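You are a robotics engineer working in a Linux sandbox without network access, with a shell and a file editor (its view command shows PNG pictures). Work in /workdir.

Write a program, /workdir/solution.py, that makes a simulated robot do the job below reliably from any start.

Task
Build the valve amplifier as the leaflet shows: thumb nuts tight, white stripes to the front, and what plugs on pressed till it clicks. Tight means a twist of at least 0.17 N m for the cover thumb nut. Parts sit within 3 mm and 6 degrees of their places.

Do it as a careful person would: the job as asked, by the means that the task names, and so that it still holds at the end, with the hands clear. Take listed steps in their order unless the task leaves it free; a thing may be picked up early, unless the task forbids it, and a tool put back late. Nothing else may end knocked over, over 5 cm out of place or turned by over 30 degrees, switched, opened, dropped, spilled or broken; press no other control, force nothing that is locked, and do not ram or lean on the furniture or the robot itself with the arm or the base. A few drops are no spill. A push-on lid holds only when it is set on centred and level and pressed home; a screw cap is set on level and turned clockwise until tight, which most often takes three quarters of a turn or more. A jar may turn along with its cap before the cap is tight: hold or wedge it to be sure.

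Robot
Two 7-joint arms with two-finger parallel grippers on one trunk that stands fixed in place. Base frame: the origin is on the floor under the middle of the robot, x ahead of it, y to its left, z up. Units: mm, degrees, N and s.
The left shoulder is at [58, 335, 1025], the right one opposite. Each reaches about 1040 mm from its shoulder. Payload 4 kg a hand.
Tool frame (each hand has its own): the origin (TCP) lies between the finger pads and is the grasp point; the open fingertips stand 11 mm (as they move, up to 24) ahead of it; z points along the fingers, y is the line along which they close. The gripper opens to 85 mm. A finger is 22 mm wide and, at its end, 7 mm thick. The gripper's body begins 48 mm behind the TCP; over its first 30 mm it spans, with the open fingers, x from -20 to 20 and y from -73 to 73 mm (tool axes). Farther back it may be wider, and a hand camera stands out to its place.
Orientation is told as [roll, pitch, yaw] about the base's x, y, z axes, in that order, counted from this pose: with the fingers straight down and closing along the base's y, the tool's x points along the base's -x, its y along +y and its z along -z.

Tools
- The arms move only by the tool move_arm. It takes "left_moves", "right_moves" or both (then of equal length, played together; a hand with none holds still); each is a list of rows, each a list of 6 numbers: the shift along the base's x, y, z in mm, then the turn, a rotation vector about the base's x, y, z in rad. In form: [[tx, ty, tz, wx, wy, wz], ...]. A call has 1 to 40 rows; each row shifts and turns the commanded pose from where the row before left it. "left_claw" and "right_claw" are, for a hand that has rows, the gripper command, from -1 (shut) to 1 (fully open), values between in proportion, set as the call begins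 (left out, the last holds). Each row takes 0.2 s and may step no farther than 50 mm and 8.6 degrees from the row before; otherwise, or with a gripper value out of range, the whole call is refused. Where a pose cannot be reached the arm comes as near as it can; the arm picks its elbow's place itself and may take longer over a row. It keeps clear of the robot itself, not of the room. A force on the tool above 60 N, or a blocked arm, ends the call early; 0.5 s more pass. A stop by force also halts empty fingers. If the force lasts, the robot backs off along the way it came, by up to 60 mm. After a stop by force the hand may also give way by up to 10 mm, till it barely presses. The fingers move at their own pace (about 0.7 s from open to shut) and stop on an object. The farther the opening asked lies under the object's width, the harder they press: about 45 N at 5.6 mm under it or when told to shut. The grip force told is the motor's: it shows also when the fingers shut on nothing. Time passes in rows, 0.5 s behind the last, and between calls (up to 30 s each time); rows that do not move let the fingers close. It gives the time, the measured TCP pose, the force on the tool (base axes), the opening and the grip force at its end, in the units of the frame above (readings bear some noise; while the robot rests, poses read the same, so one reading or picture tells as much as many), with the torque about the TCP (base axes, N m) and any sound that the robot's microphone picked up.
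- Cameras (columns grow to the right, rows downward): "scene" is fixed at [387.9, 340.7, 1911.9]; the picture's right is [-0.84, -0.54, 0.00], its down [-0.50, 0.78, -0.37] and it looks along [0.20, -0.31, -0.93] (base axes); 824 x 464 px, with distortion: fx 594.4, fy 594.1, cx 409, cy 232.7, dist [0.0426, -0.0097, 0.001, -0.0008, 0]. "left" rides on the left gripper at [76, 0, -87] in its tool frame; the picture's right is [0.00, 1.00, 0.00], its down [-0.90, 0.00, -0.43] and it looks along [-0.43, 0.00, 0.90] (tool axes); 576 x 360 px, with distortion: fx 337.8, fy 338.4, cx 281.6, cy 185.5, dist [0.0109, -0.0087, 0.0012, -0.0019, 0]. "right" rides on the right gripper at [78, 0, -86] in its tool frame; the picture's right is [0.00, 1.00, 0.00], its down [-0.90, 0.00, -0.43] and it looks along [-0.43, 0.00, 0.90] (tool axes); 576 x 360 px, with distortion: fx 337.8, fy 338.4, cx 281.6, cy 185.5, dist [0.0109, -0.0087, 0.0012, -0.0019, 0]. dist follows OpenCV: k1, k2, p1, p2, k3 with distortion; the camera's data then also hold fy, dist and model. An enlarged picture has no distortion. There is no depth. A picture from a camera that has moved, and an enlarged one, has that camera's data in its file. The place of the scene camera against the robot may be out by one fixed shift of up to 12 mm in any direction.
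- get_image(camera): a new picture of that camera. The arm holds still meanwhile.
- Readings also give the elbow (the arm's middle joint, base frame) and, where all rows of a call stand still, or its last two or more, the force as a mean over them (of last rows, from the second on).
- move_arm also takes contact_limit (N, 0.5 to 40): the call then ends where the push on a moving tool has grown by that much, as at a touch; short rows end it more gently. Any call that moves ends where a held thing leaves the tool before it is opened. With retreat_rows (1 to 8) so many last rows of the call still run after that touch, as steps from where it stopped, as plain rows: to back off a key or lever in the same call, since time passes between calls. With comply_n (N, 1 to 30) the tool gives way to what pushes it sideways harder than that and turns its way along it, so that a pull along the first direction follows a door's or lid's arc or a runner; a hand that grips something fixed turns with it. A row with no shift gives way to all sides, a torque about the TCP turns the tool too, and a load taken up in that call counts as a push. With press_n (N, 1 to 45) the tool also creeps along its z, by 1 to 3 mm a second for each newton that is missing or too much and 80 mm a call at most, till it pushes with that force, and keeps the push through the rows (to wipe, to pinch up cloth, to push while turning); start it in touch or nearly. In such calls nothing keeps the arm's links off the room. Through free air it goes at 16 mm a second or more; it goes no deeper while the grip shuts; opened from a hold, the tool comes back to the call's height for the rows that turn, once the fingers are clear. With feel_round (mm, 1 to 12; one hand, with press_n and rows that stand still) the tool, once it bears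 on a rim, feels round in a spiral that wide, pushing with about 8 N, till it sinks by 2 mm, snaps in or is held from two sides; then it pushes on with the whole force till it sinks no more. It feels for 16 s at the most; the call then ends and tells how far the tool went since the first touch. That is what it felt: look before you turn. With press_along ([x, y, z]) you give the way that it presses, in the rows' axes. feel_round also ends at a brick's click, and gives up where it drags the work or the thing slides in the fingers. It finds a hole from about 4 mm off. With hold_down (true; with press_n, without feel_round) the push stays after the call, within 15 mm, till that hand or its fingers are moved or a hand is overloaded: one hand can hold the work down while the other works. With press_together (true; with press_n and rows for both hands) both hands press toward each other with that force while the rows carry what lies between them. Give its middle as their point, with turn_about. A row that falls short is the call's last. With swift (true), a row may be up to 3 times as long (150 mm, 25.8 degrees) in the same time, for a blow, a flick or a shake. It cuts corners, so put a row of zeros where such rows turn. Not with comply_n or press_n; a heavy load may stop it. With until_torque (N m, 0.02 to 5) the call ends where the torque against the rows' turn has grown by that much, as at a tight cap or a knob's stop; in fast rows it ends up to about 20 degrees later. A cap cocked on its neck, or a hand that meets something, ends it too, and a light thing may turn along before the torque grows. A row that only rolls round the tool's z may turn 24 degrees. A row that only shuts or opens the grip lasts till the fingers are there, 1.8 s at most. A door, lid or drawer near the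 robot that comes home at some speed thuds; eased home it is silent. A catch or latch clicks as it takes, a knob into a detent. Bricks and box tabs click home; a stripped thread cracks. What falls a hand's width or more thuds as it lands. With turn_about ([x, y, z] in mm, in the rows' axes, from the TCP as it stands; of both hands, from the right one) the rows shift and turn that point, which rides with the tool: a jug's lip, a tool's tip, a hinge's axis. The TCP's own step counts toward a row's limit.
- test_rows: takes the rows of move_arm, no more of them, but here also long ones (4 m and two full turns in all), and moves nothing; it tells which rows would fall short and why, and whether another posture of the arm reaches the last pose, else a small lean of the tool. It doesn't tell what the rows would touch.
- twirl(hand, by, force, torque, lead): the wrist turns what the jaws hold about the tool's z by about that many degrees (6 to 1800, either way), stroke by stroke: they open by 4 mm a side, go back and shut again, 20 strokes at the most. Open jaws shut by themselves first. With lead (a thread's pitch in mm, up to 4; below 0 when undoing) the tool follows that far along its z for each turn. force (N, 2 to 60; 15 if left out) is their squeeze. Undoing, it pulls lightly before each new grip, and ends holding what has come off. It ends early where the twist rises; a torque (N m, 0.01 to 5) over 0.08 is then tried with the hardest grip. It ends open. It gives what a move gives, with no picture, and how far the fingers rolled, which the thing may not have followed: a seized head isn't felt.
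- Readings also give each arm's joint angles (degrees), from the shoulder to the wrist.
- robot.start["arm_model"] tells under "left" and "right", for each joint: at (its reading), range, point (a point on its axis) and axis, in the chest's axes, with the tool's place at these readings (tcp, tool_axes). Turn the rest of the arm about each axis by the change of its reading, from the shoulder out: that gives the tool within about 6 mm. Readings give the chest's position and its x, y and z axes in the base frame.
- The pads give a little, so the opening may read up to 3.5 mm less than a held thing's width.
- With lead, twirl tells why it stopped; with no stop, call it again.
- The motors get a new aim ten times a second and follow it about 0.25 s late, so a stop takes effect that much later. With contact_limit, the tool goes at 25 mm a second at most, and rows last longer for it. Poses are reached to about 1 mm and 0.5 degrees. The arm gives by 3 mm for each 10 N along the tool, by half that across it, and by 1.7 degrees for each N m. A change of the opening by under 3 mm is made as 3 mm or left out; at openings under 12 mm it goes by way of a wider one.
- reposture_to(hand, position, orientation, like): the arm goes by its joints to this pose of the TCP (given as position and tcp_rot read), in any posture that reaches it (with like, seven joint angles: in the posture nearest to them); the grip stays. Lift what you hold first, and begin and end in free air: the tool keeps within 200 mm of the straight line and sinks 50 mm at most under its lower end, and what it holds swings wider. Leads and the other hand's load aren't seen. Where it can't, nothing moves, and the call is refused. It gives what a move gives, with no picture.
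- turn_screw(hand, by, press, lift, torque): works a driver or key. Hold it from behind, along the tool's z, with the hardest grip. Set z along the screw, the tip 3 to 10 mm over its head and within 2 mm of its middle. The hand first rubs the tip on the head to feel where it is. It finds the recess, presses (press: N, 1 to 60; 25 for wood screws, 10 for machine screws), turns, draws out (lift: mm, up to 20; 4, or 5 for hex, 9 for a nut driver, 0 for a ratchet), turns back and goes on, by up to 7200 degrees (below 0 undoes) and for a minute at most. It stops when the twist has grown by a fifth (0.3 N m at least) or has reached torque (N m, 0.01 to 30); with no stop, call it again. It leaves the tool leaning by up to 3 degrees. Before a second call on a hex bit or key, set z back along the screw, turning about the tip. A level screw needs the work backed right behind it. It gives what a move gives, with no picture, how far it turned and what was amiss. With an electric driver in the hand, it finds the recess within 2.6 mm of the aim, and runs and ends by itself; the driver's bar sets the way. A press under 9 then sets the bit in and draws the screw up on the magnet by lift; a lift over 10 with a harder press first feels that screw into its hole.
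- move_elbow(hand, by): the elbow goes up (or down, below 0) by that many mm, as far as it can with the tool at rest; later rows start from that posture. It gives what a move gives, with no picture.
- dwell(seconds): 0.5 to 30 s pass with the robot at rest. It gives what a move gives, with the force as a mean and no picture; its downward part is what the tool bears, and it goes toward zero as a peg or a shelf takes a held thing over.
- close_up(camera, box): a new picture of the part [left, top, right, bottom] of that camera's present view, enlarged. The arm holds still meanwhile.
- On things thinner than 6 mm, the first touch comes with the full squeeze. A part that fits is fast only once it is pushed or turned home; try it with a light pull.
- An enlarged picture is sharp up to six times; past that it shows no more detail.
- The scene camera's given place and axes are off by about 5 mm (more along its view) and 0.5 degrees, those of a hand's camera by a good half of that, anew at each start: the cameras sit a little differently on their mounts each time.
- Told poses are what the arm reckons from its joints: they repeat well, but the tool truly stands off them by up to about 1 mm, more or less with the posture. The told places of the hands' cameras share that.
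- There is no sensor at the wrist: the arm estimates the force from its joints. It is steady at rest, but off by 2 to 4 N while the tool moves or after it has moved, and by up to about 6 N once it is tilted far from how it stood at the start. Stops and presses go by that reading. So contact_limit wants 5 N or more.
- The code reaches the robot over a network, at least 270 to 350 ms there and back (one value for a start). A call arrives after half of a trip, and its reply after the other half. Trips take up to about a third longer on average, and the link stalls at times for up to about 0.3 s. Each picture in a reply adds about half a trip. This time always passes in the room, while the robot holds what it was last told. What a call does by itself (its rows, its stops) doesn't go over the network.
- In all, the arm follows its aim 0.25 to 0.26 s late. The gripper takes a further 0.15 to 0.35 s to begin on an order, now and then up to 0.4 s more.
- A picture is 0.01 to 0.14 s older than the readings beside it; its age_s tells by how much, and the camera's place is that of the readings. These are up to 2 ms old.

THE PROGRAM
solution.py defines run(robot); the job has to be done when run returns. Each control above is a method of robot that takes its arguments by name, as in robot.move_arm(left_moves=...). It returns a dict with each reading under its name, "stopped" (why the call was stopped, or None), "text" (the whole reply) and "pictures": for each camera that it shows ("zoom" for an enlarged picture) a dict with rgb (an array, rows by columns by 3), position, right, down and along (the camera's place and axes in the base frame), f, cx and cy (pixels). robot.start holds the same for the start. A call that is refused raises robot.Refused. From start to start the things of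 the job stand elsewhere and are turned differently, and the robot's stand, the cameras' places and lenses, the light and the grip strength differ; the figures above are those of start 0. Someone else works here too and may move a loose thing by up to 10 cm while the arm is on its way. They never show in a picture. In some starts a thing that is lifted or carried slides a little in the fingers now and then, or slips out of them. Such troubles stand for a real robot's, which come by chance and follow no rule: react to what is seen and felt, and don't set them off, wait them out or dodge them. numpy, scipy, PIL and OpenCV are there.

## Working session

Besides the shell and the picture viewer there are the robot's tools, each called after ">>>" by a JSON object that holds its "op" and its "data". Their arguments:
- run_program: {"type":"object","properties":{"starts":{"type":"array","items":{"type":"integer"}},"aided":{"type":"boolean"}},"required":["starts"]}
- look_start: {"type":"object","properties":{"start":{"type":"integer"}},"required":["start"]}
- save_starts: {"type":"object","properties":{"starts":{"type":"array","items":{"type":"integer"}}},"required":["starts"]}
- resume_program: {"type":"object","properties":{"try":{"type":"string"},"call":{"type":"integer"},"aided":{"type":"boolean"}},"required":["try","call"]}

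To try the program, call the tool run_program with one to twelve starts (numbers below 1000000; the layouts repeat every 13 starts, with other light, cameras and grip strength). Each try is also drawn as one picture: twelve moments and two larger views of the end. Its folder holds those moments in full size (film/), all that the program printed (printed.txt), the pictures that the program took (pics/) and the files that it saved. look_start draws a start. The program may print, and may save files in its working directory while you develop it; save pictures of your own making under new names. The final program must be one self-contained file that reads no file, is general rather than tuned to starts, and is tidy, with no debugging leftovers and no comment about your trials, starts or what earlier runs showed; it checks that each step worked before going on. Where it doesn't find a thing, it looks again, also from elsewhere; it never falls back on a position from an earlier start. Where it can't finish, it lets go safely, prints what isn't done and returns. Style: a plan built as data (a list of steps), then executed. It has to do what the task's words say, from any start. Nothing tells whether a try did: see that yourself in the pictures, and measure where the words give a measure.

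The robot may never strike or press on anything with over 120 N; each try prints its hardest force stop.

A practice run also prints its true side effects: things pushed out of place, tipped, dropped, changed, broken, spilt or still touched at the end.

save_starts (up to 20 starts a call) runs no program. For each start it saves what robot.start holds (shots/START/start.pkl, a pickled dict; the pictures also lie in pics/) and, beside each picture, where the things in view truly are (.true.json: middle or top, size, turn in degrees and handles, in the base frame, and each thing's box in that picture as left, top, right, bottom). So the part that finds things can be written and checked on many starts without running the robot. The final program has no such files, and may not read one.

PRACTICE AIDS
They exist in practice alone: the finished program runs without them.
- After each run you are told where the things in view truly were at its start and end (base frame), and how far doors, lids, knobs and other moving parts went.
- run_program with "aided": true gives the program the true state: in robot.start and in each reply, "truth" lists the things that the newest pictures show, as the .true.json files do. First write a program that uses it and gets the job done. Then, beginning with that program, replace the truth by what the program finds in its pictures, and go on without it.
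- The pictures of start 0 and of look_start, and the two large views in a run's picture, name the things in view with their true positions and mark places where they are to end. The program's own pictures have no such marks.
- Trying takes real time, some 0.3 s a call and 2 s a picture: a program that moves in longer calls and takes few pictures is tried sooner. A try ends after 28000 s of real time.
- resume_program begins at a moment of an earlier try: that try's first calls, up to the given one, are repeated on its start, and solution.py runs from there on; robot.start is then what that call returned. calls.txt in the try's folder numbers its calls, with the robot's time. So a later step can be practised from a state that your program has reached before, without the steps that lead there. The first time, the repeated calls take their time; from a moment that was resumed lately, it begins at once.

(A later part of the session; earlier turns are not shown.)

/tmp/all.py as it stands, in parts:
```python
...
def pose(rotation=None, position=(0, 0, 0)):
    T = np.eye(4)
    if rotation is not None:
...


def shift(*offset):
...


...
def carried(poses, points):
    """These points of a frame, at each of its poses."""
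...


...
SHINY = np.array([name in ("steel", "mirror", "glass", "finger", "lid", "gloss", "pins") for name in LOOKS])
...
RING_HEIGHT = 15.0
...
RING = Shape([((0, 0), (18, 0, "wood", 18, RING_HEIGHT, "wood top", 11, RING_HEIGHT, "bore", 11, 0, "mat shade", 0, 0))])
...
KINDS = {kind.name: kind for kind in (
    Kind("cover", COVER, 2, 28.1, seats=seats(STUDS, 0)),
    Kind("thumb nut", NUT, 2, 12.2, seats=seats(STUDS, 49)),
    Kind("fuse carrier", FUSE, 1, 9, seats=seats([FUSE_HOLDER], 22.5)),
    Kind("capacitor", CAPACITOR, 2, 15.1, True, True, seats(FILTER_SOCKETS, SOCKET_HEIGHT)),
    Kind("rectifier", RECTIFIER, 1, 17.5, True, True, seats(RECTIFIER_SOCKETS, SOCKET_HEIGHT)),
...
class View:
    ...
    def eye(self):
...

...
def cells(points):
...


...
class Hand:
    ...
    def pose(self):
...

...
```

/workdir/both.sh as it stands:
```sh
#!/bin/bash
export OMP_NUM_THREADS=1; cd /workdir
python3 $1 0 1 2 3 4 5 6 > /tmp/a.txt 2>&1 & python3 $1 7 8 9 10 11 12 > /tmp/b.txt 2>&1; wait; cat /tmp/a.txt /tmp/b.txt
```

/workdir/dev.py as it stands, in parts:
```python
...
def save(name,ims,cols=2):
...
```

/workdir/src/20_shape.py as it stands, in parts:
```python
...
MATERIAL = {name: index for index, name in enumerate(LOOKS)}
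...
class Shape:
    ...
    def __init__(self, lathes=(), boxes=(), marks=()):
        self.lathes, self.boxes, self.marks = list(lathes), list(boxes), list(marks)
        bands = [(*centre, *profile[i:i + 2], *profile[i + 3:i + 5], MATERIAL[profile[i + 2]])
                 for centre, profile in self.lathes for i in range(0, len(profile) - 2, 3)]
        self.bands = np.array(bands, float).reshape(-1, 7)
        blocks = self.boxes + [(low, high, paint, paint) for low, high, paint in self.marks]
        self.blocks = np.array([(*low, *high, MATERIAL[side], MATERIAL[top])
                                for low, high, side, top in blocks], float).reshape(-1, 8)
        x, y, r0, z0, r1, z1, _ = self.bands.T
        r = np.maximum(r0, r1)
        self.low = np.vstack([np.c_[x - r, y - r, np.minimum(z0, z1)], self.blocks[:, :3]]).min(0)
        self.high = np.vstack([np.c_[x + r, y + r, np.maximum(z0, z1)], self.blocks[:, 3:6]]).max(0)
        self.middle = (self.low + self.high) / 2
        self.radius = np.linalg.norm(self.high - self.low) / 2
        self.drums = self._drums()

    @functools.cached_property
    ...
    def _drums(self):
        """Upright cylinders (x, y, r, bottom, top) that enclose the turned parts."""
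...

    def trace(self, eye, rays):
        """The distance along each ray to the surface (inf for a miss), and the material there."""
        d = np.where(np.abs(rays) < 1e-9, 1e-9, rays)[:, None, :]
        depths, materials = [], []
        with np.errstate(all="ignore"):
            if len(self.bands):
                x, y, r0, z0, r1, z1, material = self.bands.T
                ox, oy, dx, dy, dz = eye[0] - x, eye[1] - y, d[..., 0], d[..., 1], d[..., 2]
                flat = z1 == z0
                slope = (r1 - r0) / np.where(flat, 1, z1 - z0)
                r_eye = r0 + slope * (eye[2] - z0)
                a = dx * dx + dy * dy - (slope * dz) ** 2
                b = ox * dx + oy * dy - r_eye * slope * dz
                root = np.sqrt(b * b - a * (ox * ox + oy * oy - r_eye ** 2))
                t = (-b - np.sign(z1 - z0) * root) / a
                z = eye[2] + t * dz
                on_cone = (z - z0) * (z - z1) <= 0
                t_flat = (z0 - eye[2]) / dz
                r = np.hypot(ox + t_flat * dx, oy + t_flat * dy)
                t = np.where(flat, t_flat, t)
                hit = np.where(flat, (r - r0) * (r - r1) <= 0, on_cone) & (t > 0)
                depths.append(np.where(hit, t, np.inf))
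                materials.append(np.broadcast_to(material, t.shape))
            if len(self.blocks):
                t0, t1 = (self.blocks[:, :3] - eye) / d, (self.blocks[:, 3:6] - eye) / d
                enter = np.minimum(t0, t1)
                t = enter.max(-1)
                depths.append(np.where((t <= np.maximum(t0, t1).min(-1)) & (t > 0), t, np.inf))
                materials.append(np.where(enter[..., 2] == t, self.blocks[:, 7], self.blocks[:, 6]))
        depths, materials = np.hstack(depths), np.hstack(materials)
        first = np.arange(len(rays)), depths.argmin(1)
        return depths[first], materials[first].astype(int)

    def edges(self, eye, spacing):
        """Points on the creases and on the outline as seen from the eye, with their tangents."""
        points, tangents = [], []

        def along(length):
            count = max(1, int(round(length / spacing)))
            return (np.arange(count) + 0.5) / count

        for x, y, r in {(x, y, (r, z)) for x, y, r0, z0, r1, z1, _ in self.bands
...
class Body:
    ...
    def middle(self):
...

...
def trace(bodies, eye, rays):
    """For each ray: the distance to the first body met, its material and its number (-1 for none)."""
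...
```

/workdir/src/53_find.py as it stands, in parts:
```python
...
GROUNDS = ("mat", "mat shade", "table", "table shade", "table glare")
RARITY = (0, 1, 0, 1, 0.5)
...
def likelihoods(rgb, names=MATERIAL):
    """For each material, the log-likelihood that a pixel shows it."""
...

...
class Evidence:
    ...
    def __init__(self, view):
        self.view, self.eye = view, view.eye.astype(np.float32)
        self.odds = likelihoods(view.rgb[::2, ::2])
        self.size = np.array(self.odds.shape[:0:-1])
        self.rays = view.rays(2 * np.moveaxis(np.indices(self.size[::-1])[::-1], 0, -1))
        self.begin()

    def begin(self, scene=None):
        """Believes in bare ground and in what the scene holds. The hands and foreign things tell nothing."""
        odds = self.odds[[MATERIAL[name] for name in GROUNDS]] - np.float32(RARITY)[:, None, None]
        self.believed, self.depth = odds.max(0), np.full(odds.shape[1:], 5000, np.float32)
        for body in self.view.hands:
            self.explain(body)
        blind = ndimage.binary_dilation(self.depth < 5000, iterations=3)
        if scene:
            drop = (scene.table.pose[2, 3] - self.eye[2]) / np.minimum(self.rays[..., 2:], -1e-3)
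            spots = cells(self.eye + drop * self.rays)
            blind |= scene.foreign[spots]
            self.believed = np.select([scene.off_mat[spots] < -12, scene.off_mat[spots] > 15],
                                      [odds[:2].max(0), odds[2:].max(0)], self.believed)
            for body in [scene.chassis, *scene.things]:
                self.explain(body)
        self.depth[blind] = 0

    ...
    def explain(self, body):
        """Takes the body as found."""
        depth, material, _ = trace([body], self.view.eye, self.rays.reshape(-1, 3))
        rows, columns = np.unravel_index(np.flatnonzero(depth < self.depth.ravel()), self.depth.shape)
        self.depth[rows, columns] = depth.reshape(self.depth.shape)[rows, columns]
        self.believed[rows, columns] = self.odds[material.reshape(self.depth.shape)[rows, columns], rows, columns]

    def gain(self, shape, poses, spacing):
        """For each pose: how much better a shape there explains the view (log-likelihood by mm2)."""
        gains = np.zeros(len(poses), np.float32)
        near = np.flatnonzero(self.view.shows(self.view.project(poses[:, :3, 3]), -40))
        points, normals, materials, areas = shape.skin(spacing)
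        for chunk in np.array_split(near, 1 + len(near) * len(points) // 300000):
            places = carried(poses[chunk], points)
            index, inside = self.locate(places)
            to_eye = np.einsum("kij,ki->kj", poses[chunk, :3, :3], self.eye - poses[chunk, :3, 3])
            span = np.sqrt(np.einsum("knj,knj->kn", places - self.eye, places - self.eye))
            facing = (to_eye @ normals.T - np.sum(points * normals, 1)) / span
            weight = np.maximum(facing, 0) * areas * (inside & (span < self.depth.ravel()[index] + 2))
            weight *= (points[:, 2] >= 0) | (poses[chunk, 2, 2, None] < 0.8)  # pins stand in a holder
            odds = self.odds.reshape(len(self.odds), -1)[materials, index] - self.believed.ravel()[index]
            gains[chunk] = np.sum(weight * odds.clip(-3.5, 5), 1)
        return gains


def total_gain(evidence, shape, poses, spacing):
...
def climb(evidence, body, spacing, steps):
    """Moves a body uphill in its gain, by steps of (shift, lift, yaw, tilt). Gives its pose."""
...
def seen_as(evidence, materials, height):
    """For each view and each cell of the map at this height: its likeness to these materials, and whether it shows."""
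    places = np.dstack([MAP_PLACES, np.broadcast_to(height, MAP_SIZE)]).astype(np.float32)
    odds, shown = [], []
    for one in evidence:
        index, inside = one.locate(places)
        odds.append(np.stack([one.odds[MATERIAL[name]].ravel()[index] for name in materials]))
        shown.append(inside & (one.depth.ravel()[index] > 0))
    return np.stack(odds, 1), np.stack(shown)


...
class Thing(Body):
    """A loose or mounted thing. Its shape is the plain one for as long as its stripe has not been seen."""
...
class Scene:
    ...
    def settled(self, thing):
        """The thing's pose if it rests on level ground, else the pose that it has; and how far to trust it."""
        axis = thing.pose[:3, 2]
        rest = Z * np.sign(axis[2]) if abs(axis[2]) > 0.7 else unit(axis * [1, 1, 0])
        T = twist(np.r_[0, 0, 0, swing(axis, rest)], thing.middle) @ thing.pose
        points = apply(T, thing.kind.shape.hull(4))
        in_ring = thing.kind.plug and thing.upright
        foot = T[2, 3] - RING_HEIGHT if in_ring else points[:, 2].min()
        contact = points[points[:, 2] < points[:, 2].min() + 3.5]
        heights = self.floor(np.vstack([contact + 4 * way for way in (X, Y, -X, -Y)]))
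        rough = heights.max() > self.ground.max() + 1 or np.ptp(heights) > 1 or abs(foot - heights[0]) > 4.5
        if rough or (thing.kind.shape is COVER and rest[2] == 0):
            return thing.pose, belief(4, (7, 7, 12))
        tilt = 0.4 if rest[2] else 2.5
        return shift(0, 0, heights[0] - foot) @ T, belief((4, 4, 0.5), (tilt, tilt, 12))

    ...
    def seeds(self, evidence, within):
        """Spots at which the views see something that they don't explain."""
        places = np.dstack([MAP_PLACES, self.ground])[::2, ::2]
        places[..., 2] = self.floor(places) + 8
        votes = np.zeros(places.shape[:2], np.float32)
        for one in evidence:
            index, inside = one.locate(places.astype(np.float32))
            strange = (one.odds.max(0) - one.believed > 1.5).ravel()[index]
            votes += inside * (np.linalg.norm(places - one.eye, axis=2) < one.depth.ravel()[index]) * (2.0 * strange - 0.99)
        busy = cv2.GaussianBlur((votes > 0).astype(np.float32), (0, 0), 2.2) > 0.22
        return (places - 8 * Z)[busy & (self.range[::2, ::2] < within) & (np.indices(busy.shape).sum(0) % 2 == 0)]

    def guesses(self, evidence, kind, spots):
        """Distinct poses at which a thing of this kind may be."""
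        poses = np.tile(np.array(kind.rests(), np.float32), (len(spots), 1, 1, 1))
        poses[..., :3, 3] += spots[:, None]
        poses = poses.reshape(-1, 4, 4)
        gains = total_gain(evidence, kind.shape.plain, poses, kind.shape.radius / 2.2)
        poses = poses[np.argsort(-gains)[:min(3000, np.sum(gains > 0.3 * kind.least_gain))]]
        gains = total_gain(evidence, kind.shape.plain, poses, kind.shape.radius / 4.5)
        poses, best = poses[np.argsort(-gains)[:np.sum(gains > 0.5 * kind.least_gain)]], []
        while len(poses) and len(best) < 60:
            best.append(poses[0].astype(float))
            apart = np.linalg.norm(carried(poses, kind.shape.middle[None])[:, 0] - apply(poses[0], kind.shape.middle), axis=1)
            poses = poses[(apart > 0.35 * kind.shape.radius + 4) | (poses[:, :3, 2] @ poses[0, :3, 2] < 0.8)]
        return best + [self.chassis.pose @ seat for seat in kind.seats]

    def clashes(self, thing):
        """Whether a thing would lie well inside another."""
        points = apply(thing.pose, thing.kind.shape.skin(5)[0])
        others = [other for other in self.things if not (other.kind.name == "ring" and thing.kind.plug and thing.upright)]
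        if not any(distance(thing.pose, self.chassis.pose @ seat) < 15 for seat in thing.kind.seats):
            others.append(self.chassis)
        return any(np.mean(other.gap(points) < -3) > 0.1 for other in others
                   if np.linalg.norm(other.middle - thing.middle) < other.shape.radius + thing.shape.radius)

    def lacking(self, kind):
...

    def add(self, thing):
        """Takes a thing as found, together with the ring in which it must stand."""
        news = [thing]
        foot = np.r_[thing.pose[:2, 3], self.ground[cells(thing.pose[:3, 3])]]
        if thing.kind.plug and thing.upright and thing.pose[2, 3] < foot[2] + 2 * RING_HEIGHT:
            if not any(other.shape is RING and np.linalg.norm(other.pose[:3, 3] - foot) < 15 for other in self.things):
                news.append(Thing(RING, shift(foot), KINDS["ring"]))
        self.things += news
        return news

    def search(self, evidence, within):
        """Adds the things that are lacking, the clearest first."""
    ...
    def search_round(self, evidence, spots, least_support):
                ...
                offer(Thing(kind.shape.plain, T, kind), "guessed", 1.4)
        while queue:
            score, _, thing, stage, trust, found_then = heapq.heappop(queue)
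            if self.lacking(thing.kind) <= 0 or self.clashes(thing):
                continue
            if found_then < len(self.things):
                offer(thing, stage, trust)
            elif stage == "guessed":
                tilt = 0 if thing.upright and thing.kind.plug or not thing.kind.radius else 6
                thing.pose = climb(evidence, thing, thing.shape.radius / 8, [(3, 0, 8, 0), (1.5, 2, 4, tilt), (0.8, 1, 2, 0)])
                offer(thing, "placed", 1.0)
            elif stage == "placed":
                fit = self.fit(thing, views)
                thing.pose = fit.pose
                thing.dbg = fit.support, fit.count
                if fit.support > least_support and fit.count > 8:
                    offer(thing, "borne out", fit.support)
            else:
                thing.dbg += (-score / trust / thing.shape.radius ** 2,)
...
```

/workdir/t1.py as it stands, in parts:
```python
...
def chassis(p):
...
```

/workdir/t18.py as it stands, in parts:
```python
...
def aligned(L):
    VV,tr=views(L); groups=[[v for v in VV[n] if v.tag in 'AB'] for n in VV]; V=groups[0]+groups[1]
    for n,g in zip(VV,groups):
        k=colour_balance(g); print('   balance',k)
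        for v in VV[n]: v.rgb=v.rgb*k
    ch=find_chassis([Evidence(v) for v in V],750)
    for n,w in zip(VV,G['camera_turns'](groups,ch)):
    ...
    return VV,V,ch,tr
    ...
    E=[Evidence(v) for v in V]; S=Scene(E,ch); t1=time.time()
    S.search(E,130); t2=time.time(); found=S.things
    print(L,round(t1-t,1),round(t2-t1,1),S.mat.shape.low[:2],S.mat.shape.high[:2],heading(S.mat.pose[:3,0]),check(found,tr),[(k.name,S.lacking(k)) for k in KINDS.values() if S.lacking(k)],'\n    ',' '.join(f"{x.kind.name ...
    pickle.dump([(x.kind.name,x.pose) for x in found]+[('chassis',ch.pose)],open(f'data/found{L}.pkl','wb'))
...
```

```bash
cd /workdir && python3 - <<'E'
s=open('src/53_find.py').read()
s=s.replace("odds.clip(-3.5, 5)","odds.clip(np.float32(-3.5) + 2 * SHINY[materials], 5)")
s=s.replace('''        rough = heights.max() > self.ground.max() + 1 or np.ptp(heights) > 1 or abs(foot - heights[0]) > 4.5
''','''        rough = heights.max() > self.ground.max() + 1 or np.ptp(heights) > 1 or (foot - heights[0] > 7 and not in_ring)
''')
s=s.replace('''                tilt = 0 if thing.upright and thing.kind.plug or not thing.kind.radius else 6
                thing.pose = climb(evidence, thing, thing.shape.radius / 8, [(3, 0, 8, 0), (1.5, 2, 4, tilt), (0.8, 1, 2, 0)])
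''','''                free = 0 if thing.upright and thing.kind.plug or not thing.kind.radius else 1
                steps = [(3, 0, 8, 0), (1.5, 2 * free, 4, 6 * free)]
                thing.pose = climb(evidence, thing, thing.shape.radius / 7, steps)
''')
open('src/53_find.py','w').write(s)
s=open('t18.py').read().replace("; print('   balance',k)","").replace("S.search(E,130)","S.search(E,170)")
open('t18.py','w').write(s)
E
OMP_NUM_THREADS=1 python3 -m cProfile -s cumtime t18.py 6 | head -50 & OMP_NUM_THREADS=1 python3 t18.py 2 9; wait
```

```text
2 2.6 22.0 [ 536. -418.] [866. 376.] 0.0 ['MISS knob [543.0, -116.0, 770.0] T0 d=152 T85'] [] 
     cov:34/88 cov:34/73 capL:18/77 rec:7/93 cap:10/92 pow:6/93 pow:7/88 pow:7/84 dri:9/87 pow:5/92 dri:8/89 thu:31/81 thu:27/86 rin:14/84 fusL:9/88 kno:12/89 knoL:12/78 fus:7/65 knoL:9/50
6 2.4 36.8 [ 536. -422.] [870. 372.] 0.0 ['MISS cover [810.0, -431.0, 783.0] T13 d=4 T13', 'MISS knob [538.0, -64.0, 770.0] T0 d=330 T0'] [] 
     cov:36/76 cov:16/87 capL:17/70 rec:7/83 pow:7/79 pow:5/94 dri:7/90 dri:8/84 kno:24/92 rin:17/80 kno:23/93 rin:16/81 rin:15/80 thu:26/81 thu:26/75 knoL:18/72 fusL:12/95 pow:6/76 fus:8/62 capL:11/60 powL:5/50
         14710933 function calls (14694763 primitive calls) in 47.174 seconds

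   Ordered by: cumulative time

   ncalls  tottime  percall  cumtime  percall filename:lineno(function)
    401/1    0.004    0.000   47.179   47.179 {built-in method builtins.exec}
        1    0.000    0.000   47.179   47.179 t18.py:1(<module>)
        1    0.000    0.000   36.765   36.765 all.py:1105(search)
        3    0.008    0.003   33.886   11.295 all.py:1112(search_round)
      156    0.219    0.001   23.210    0.149 all.py:571(fit_edges)
     5648    1.201    0.000   21.949    0.004 all.py:292(trace)
     2700    0.328    0.000   19.786    0.007 all.py:493(__init__)
      143    0.002    0.000   19.638    0.137 all.py:1052(fit)
    28646    7.919    0.000   19.569    0.001 all.py:210(trace)
     8100    0.034    0.000   14.924    0.002 all.py:502(<genexpr>)
     9910    0.074    0.000   14.470    0.001 {built-in method builtins.sum}
     2414    0.002    0.000   13.687    0.006 all.py:900(total_gain)
    21726    0.026    0.000   13.664    0.001 all.py:901(<genexpr>)
    19312    5.593    0.000   13.610    0.001 all.py:882(gain)
   235879   11.720    0.000   11.720    0.000 {method 'reduce' of 'numpy.ufunc' objects}
       16    0.034    0.002   10.455    0.653 all.py:1068(guesses)
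      248    0.020    0.000    7.289    0.029 all.py:875(explain)
       24    0.016    0.001    7.227    0.301 all.py:850(begin)
        1    0.021    0.021    6.811    6.811 t18.py:23(aligned)
    24873    0.016    0.000    5.463    0.000 {method 'max' of 'numpy.ndarray' objects}
    24873    0.010    0.000    5.446    0.000 _methods.py:41(_amax)
    16963    0.011    0.000    5.358    0.000 {method 'min' of 'numpy.ndarray' objects}
    16963    0.006    0.000    5.347    0.000 _methods.py:45(_amin)
       16    0.001    0.000    4.586    0.287 all.py:843(__init__)
     2710    0.993    0.000    3.685    0.001 all.py:243(edges)
    19919    2.858    0.000    3.385    0.000 all.py:867(locate)
     4832    0.207    0.000    2.386    0.000 all.py:537(measure)
     4832    0.341    0.000    2.033    0.000 all.py:522(responses)
      179    0.032    0.000    2.023    0.011 all.py:904(climb)
        1    0.009    0.009    1.977    1.977 all.py:934(find_chassis)
   112726    1.348    0.000    1.878    0.000 _index_tricks_impl.py:344(__getitem__)
    20576    1.726    0.000    1.767    0.000 all.py:54(carried)
     1209    0.006    0.000    1.350    0.001 all.py:1116(offer)
    44590    0.019    0.000    1.333    0.000 einsumfunc.py:1057(einsum)
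    44590    1.314    0.000    1.314    0.000 {built-in method numpy._core._multiarray_umath.c_einsum}
        1    0.000    0.000    1.243    1.243 all.py:952(camera_turns)
       57    0.003    0.000    1.032    0.018 __init__.py:1(<module>)
    12447    0.112    0.000    0.833    0.000 all.py:515(at)
     4832    0.063    0.000    0.773    0.000 all.py:549(jacobian)
        1    0.020    0.020    0.703    0.703 t18.py:2(draw)
    77902    0.274    0.000    0.684    0.000 _linalg.py:2623(norm)
    48248    0.625    0.000    0.674    0.000 all.py:467(project)
    19328    0.173    0.000    0.671    0.000 all.py:531(<genexpr>)
9 2.4 23.7 [ 536. -418.] [862. 376.] 0.0 [] [] 
     cov:34/87 cov:20/76 capL:18/74 rec:6/94 pow:7/86 pow:6/84 dri:9/88 pow:6/81 dri:7/89 capL:7/82 rin:17/85 rin:14/89 kno:20/88 thu:27/76 thu:26/78 pow:5/90 kno:14/92 knoL:7/78 fusL:6/69 fus:6/58
```

View /workdir/view/f6.png

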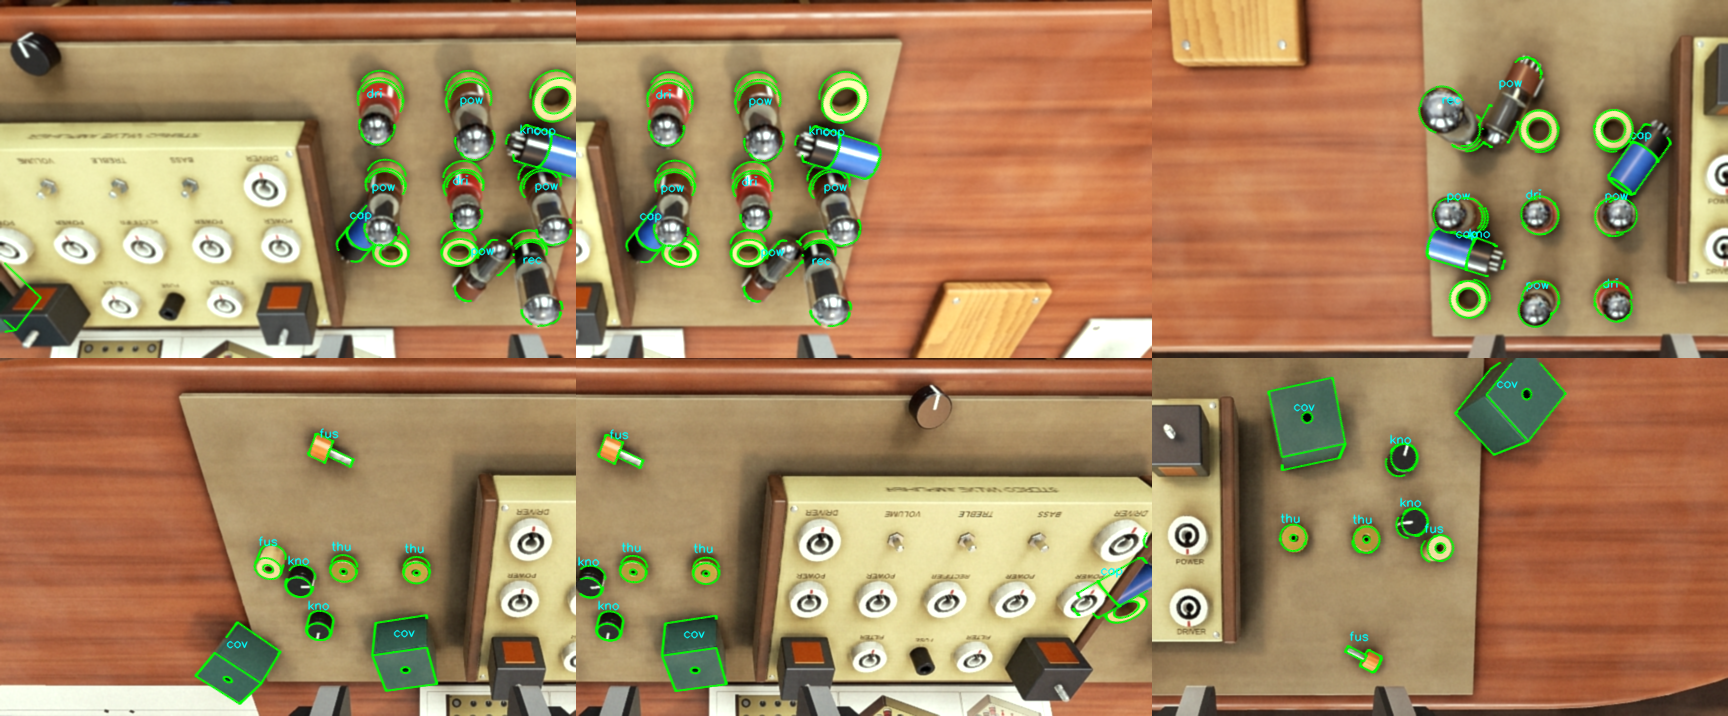

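```bash
cd /workdir && python3 - <<'E'
s=open('src/20_shape.py').read()
a=s.index("    def trace(self, eye, rays):"); b=s.index("    def edges(self, eye, spacing):")
s=s[:a]+'''    def trace(self, eye, rays):
        """The distance along each ray to the surface (inf for a miss), and the material there."""
        to_middles = self.bounds[:, :3] - eye
        met = (rays @ to_middles.T) ** 2 > np.sum(to_middles ** 2, 1) - self.bounds[:, 3] ** 2
        ray, piece = np.nonzero(met[:, :len(self.bands)])
        box_ray, box = np.nonzero(met[:, len(self.bands):])
        rays = np.where(np.abs(rays) < 1e-9, 1e-9, rays)
        with np.errstate(all="ignore"):
            (x, y, r0, z0, r1, z1, band_material), (dx, dy, dz) = self.bands[piece].T, rays[ray].T
            ox, oy, flat = eye[0] - x, eye[1] - y, z1 == z0
            slope = (r1 - r0) / np.where(flat, 1, z1 - z0)
            r_eye = r0 + slope * (eye[2] - z0)
            a, b = dx * dx + dy * dy - (slope * dz) ** 2, ox * dx + oy * dy - r_eye * slope * dz
            root = np.sqrt(b * b - a * (ox * ox + oy * oy - r_eye ** 2))
            t = np.where(flat, (z0 - eye[2]) / dz, (-b - np.sign(z1 - z0) * root) / a)
            r, z = np.hypot(ox + t * dx, oy + t * dy), eye[2] + t * dz
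            t[~np.where(flat, (r - r0) * (r - r1) <= 0, (z - z0) * (z - z1) <= 0)] = np.inf
        blocks = self.blocks[box].T
        ends = (blocks[:6].reshape(2, 3, -1) - eye[:, None]) / rays[box_ray].T
        enter, leave = np.minimum(*ends), np.maximum(*ends)
        t_box = functools.reduce(np.maximum, enter)
        t_box[t_box > functools.reduce(np.minimum, leave)] = np.inf
        ray, t = np.concatenate([ray, box_ray]), np.concatenate([t, t_box])
        materials = np.concatenate([band_material, np.where(enter[2] == t_box, blocks[7], blocks[6])])
        hits = np.flatnonzero((t > 0) & (t < np.inf))
        hits = hits[np.argsort(-t[hits])]  # the nearest is written last
        depth, material = np.full(len(rays), np.inf), np.full(len(rays), -1)
        depth[ray[hits]], material[ray[hits]] = t[hits], materials[hits]
        return depth, material

'''+s[b:]
s=s.replace('''        self.drums = self._drums()
''','''        lows, highs = self.blocks[:, :3], self.blocks[:, 3:6]
        self.bounds = np.vstack([np.c_[x, y, (z0 + z1) / 2, np.hypot(r, (z1 - z0) / 2)],  # a ball round each piece
                                 np.c_[(lows + highs) / 2, np.linalg.norm(highs - lows, axis=1) / 2]])
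        self.drums = self._drums()
''')
open('src/20_shape.py','w').write(s)
s=open('src/53_find.py').read()
a=s.index("    def guesses(self"); b=s.index("    def clashes(self")
s=s[:a]+'''    def guesses(self, evidence, kind, spots):
        """Distinct poses at which a thing of this kind may be."""
        shape, rests = kind.shape.plain, np.array(kind.rests(), np.float32)
        poses = np.tile(rests, (len(spots), 1, 1, 1))
        poses[..., :3, 3] += spots[:, None]
        gains = total_gain(evidence, shape, poses.reshape(-1, 4, 4), shape.radius / 2.2).reshape(poses.shape[:2])
        leading = (gains >= np.sort(gains)[:, -min(3, len(rests)), None]) | (np.abs(rests[:, 2, 2]) > 0.9)
        poses = poses[leading & (gains > 0.3 * kind.least_gain)]
        gains = total_gain(evidence, shape, poses, shape.radius / 4.5)
        poses, distinct = poses[np.argsort(-gains)[:np.sum(gains > 0.7 * kind.least_gain)]], []
        middles = carried(poses, shape.middle[None])[:, 0]
        while len(poses):
            distinct.append(poses[0].astype(float))
            apart = np.linalg.norm(middles - middles[0], axis=1) > 0.35 * shape.radius + 4
            other = apart | (poses[:, :3, 2] @ poses[0, :3, 2] < 0.8)
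            poses, middles = poses[other], middles[other]
        return distinct + [self.chassis.pose @ seat for seat in kind.seats]

'''+s[b:]
a=s.index("    def add(self")
s=s[:a]+'''    def ring_under(self, thing):
        """The ring in which a plug must stand, if it is not yet known."""
        foot = np.r_[thing.pose[:2, 3], self.ground[cells(thing.pose[:3, 3])]]
        known = any(other.shape is RING and np.linalg.norm(other.pose[:3, 3] - foot) < 15 for other in self.things)
        stands = thing.kind.plug and thing.upright and thing.pose[2, 3] < foot[2] + 2 * RING_HEIGHT
        return [Thing(RING, shift(foot), KINDS["ring"])] if stands and not known else []

    def search(self, evidence, within):
        """Adds the things that are lacking. Colours propose each, and its edges must bear it out."""
        for one in evidence:
            one.begin(self)
        views, spots = [one.view for one in evidence], self.seeds(evidence, within)
        queue, tick, merits = [], itertools.count(), {}

        def offer(thing, stage, trust):
            gain = total_gain(evidence, thing.shape, [thing.pose], thing.shape.radius / 7)[0]
            if gain * max(trust, 1) > thing.kind.least_gain:
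                heapq.heappush(queue, (-gain * trust, next(tick), thing, stage, trust, len(self.things)))

        for kind in filter(self.lacking, KINDS.values()):
            for T in self.guesses(evidence, kind, spots):
                offer(Thing(kind.shape.plain, T, kind), "guessed", 1.3)
        while queue:
            score, _, thing, stage, trust, known_then = heapq.heappop(queue)
            if self.lacking(thing.kind) < -1:
                continue
            if known_then < len(self.things):
                offer(thing, stage, trust)
            elif stage == "guessed":
                free = 0 if thing.upright and thing.kind.plug or not thing.kind.radius else 1
                thing.pose = climb(evidence, thing, thing.shape.radius / 6, [(3, 0, 8, 0), (1.5, 2 * free, 4, 6 * free)])
                offer(thing, "placed", 1.0)
            elif self.clashes(thing):
                continue
            elif stage == "placed":
                fit = self.fit(thing, views)
                thing.pose = fit.pose
                if fit.support > 0.45 and fit.count > 8:
                    offer(thing, "borne out", fit.support)
            else:
                thing.dbg = trust, 0, -score / trust / thing.shape.radius ** 2
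                for new in [thing, *self.ring_under(thing)]:
                    merits[new] = -score * trust ** 2
                    self.things.append(new)
                    for one in evidence:
                        one.explain(new)
        for thing in sorted(merits, key=merits.get):
            if self.lacking(thing.kind) < 0:
                self.things.remove(thing)
                self.dropped = getattr(self, 'dropped', []) + [thing]
'''
s=s.replace('''        depth, material, _ = trace([body], self.view.eye, self.rays.reshape(-1, 3))
        rows, columns = np.unravel_index(np.flatnonzero(depth < self.depth.ravel()), self.depth.shape)
        self.depth[rows, columns] = depth.reshape(self.depth.shape)[rows, columns]
        self.believed[rows, columns] = self.odds[material.reshape(self.depth.shape)[rows, columns], rows, columns]
''','''        depth, material, _ = trace([body], self.view.eye, self.rays)
        nearer = np.flatnonzero(depth < self.depth)
        self.depth[nearer], self.believed[nearer] = depth[nearer], self.odds[material[nearer], nearer]
''')
s=s.replace('''        self.odds = likelihoods(view.rgb[::2, ::2])
        self.size = np.array(self.odds.shape[:0:-1])
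        self.rays = view.rays(2 * np.moveaxis(np.indices(self.size[::-1])[::-1], 0, -1))
''','''        self.size = (view.size + 1) // 2
        self.odds = likelihoods(view.rgb[::2, ::2].reshape(-1, 3))
        self.rays = view.rays(2 * np.indices(self.size[::-1])[::-1].reshape(2, -1).T)
        self.masked = np.isfinite(trace(view.hands, view.eye, self.rays)[0]).reshape(self.size[::-1])
''')
a=s.index("        odds = self.odds[[MATERIAL[name] for name in GROUNDS]]"); b=s.index("        if scene:")
s=s[:a]+'''        odds = self.odds[[MATERIAL[name] for name in GROUNDS]] - np.float32(RARITY)[:, None]
        self.believed, self.depth = odds.max(0), np.full(len(self.rays), 5000, np.float32)
        blind = ndimage.binary_dilation(self.masked, iterations=3).ravel()
'''+s[b:]
s=s.replace("self.rays[..., 2:]","self.rays[:, 2:]").replace("self.depth.ravel()[index]","self.depth[index]").replace("self.odds.reshape(len(self.odds), -1)[materials, index] - self.believed.ravel()[index]","self.odds[materials, index] - self.believed[index]")
s=s.replace("one.odds[MATERIAL[name]].ravel()[index]","one.odds[MATERIAL[name], index]").replace("one.depth.ravel()[index]","one.depth[index]").replace("> 1.5).ravel()[index]","> 1.5)[index]")
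open('src/53_find.py','w').write(s)
s=open('t18.py').read().replace("for x in found if hasattr(x,'dbg')),flush","for x in found if hasattr(x,'dbg')),'| dropped',[(x.kind.name,x.middle.round().tolist(),np.round(getattr(x,'dbg',0),2).tolist()) for x in getattr(S,'dropped',[])],flush")
open('t18.py','w').write(s)
E
./both.sh t18.py
```

```text
0 0.4 11.9 [ 536. -470.] [866. 324.] 0.0 [] [] 
     cov:34/80 cov:23/88 cap:18/86 pow:9/84 rec:6/81 pow:7/81 cap:10/77 dri:8/85 pow:5/87 pow:5/90 dri:6/87 kno:22/84 thu:26/82 thu:24/77 kno:11/90 kno:11/89 fusL:5/86 fus:8/59 | dropped []
1 0.4 28.4 [ 532. -418.] [866. 372.] 0.0 [] [] 
     cov:35/94 cov:26/87 cap:16/91 rec:6/95 cap:10/89 pow:6/89 pow:6/88 dri:8/84 pow:5/92 pow:4/88 dri:7/81 kno:20/87 thu:29/68 thu:26/69 kno:10/77 knoL:7/79 fus:8/57 fusL:5/88 | dropped [('rectifier', [911.0, 158.0, 768.0], [0.57, 0.0, 3.59])]
2 0.4 20.7 [ 536. -418.] [866. 376.] 0.0 [] [] 
     cov:34/87 cov:35/73 capL:18/77 rec:7/89 cap:11/92 pow:7/89 pow:6/93 pow:7/81 dri:9/85 pow:5/92 dri:8/87 thu:32/79 rin:14/84 thu:28/84 kno:11/85 knoL:11/72 fusL:9/87 kno:7/96 fus:7/62 | dropped [('knob', [745.0, -192.0, 773.0], [0.48, 0.0, 8.5]), ('knob', [703.0, -192.0, 772.0], [0.46, 0.0, 10.07]), ('rectifier', [505.0, -184.0, 767.0], [0.45, 0.0, 2.08]), ('rectifier', [897.0, 145.0, 767.0], [0.47, 0.0, 1.9])]
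3 0.4 20.6 [ 536. -370.] [866. 424.] 0.0 [] [] 
     cov:46/89 cov:23/83 capL:25/80 cap:13/88 pow:6/88 pow:5/92 rec:4/95 dri:8/92 dri:7/87 pow:5/90 kno:25/91 thu:34/79 kno:22/95 thu:26/82 pow:3/96 kno:19/87 rin:11/82 fusL:15/87 fus:11/66 | dropped [('power valve', [892.0, 198.0, 765.0], [0.46, 0.0, 5.55])]
4 0.4 24.9 [ 536. -418.] [862. 376.] 0.0 ['MISS rectifier [735.0, 335.0, 815.0] T0 d=247 T90'] [] 
     cov:36/89 cov:19/76 cap:14/93 cap:9/82 pow:6/88 dri:8/87 pow:5/92 pow:5/82 dri:7/85 pow:4/91 thu:28/88 thu:30/72 kno:20/81 recL:3/57 fusL:14/94 kno:11/92 kno:11/84 fus:4/55 | dropped [('knob', [686.0, -195.0, 778.0], [0.52, 0.0, 2.12]), ('knob', [709.0, -192.0, 776.0], [0.51, 0.0, 9.43]), ('power valve', [744.0, 338.0, 809.0], [0.53, 0.0, 5.24])]
5 0.4 19.3 [ 532. -418.] [866. 372.] 0.0 ['MISS cover [755.0, -411.0, 785.0] T0 d=5 T1'] [] 
     cov:36/71 capL:19/84 cov:18/65 cap:16/86 rec:7/84 pow:6/88 pow:6/90 pow:6/86 dri:8/79 pow:5/84 dri:7/82 rin:17/81 thu:31/82 kno:24/75 thu:26/77 kno:21/72 kno:13/68 fus:10/58 fusL:5/66 | dropped [('fuse carrier', [889.0, -188.0, 758.0], [0.47, 0.0, 2.16]), ('driver valve', [500.0, -207.0, 764.0], [0.5, 0.0, 1.92]), ('driver valve', [916.0, 200.0, 764.0], [0.58, 0.0, 2.76]), ('rectifier', [905.0, 167.0, 767.0], [0.49, 0.0, 3.07])]
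6 0.4 15.4 [ 536. -422.] [870. 372.] 0.0 ['MISS power valve [655.0, 195.0, 808.0] T0 d=106 T0'] [] 
     cov:36/76 cov:16/78 capL:18/67 rec:7/83 capL:16/65 pow:7/79 pow:5/93 dri:8/88 dri:7/90 powL:9/46 kno:24/92 kno:24/93 rin:16/81 rin:17/80 rin:15/80 thu:25/81 thu:26/72 fusL:13/96 kno:15/84 powL:2/58 fus:8/62 | dropped [('driver valve', [654.0, 192.0, 798.0], [0.76, 0.0, 6.7])]
7 0.4 25.6 [ 536. -418.] [866. 372.] 0.0 [] [] 
     cov:19/85 cov:19/71 capL:19/85 rec:6/94 capL:9/86 pow:6/86 pow:5/89 pow:5/93 dri:8/84 pow:5/95 dri:7/90 thu:33/84 kno:22/92 kno:22/87 thu:28/81 rin:13/86 rin:15/93 fusL:15/92 knoL:11/84 fus:3/67 | dropped [('knob', [687.0, -196.0, 775.0], [0.51, 0.0, 11.0]), ('knob', [642.0, -194.0, 772.0], [0.49, 0.0, 12.2]), ('rectifier', [897.0, 137.0, 768.0], [0.48, 0.0, 3.45])]
8 0.4 24.4 [ 532. -370.] [862. 420.] 0.0 ['MISS power valve [735.0, 315.0, 808.0] T0 d=5 T0', 'MISS thumb nut [690.0, -185.0, 768.0] T0 d=4 T0', 'MISS thumb nut [690.0, -253.0, 768.0] T0 d=4 T0'] [] 
     cov:41/98 cov:32/95 cap:12/93 pow:7/84 capL:9/88 rec:4/89 pow:5/90 pow:5/89 dri:8/81 dri:7/87 kno:23/86 pow:4/95 thu:26/75 thu:31/59 kno:18/79 fusL:15/82 rin:10/82 knoL:11/81 fus:14/60 | dropped [('knob', [696.0, -231.0, 774.0], [0.5, 0.0, 7.99]), ('knob', [636.0, -147.0, 768.0], [0.46, 0.0, 11.63])]
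9 0.4 29.7 [ 536. -418.] [862. 376.] 0.0 [] [] 
     cov:34/87 cov:20/76 capL:19/73 rec:6/96 pow:8/88 dri:9/89 pow:5/91 pow:6/82 pow:6/76 dri:7/89 capL:7/81 rin:17/85 kno:21/89 thu:26/79 thu:27/73 rin:13/89 kno:15/92 knoL:8/74 fusL:6/80 fus:6/59 | dropped [('knob', [890.0, 106.0, 762.0], [0.55, 0.0, 2.15]), ('knob', [718.0, -195.0, 773.0], [0.48, 0.0, 3.56]), ('rectifier', [888.0, -20.0, 767.0], [0.45, 0.0, 1.69]), ('driver valve', [906.0, 179.0, 765.0], [0.54, 0.0, 3.05])]
10 0.4 23.3 [ 536. -418.] [866. 372.] 0.0 [] [] 
     cov:36/92 cov:21/85 capL:27/72 capL:26/72 rec:6/91 rin:23/75 dri:8/84 pow:6/83 pow:6/77 pow:5/85 pow:5/88 dri:7/79 kno:25/87 kno:21/91 kno:21/86 thu:31/67 thu:26/77 rin:15/81 fusL:10/91 fus:12/71 | dropped [('rectifier', [899.0, 141.0, 768.0], [0.54, 0.0, 2.39])]
11 0.4 19.7 [ 536. -418.] [862. 372.] 0.0 ['MISS fuse carrier [605.0, -417.0, 764.0] T111 d=1 T94'] [] 
     cov:34/87 capL:20/84 cov:17/82 cap:9/87 rec:4/98 dri:8/90 pow:5/86 pow:5/95 pow:4/97 pow:4/95 thu:31/88 dri:6/92 kno:24/92 thu:29/90 kno:18/93 rin:13/89 kno:16/86 fusL:6/76 fus:6/73 | dropped [('knob', [506.0, -174.0, 763.0], [0.47, 0.0, 1.94]), ('power valve', [902.0, -29.0, 765.0], [0.48, 0.0, 1.63]), ('rectifier', [916.0, 143.0, 768.0], [0.51, 0.0, 2.31])]
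12 0.4 22.8 [ 536. -370.] [862. 424.] 0.0 ['MISS power valve [706.0, 296.0, 776.0] T91 d=6 T91'] [('ring', 1)] 
     cov:40/80 cov:22/89 cap:11/82 rec:3/97 dri:8/79 pow:5/85 dri:6/87 kno:25/86 pow:4/90 thu:39/62 thu:28/84 kno:21/82 kno:17/93 pow:3/91 powL:4/57 capL:4/72 fusL:12/83 rin:7/83 fus:10/58 | dropped [('rectifier', [907.0, 174.0, 768.0], [0.5, 0.0, 1.77]), ('rectifier', [888.0, 189.0, 768.0], [0.46, 0.0, 5.86])]
```

```bash
cd /workdir && cat > /tmp/v.py <<'E'
import sys; sys.path.insert(0,'/workdir')
from t18 import *
ims=[]
for L in (6,12):
    VV,tr=views(L); ims+=[v.rgb.clip(0,255).astype('u1') for v in VV['left'] if v.tag=='part']
    ims+=[v.rgb.clip(0,255).astype('u1') for v in VV['right'] if v.tag=='part'][:2]
save('a',ims,3)
E
python3 /tmp/v.py
```

```text
(no output)
```

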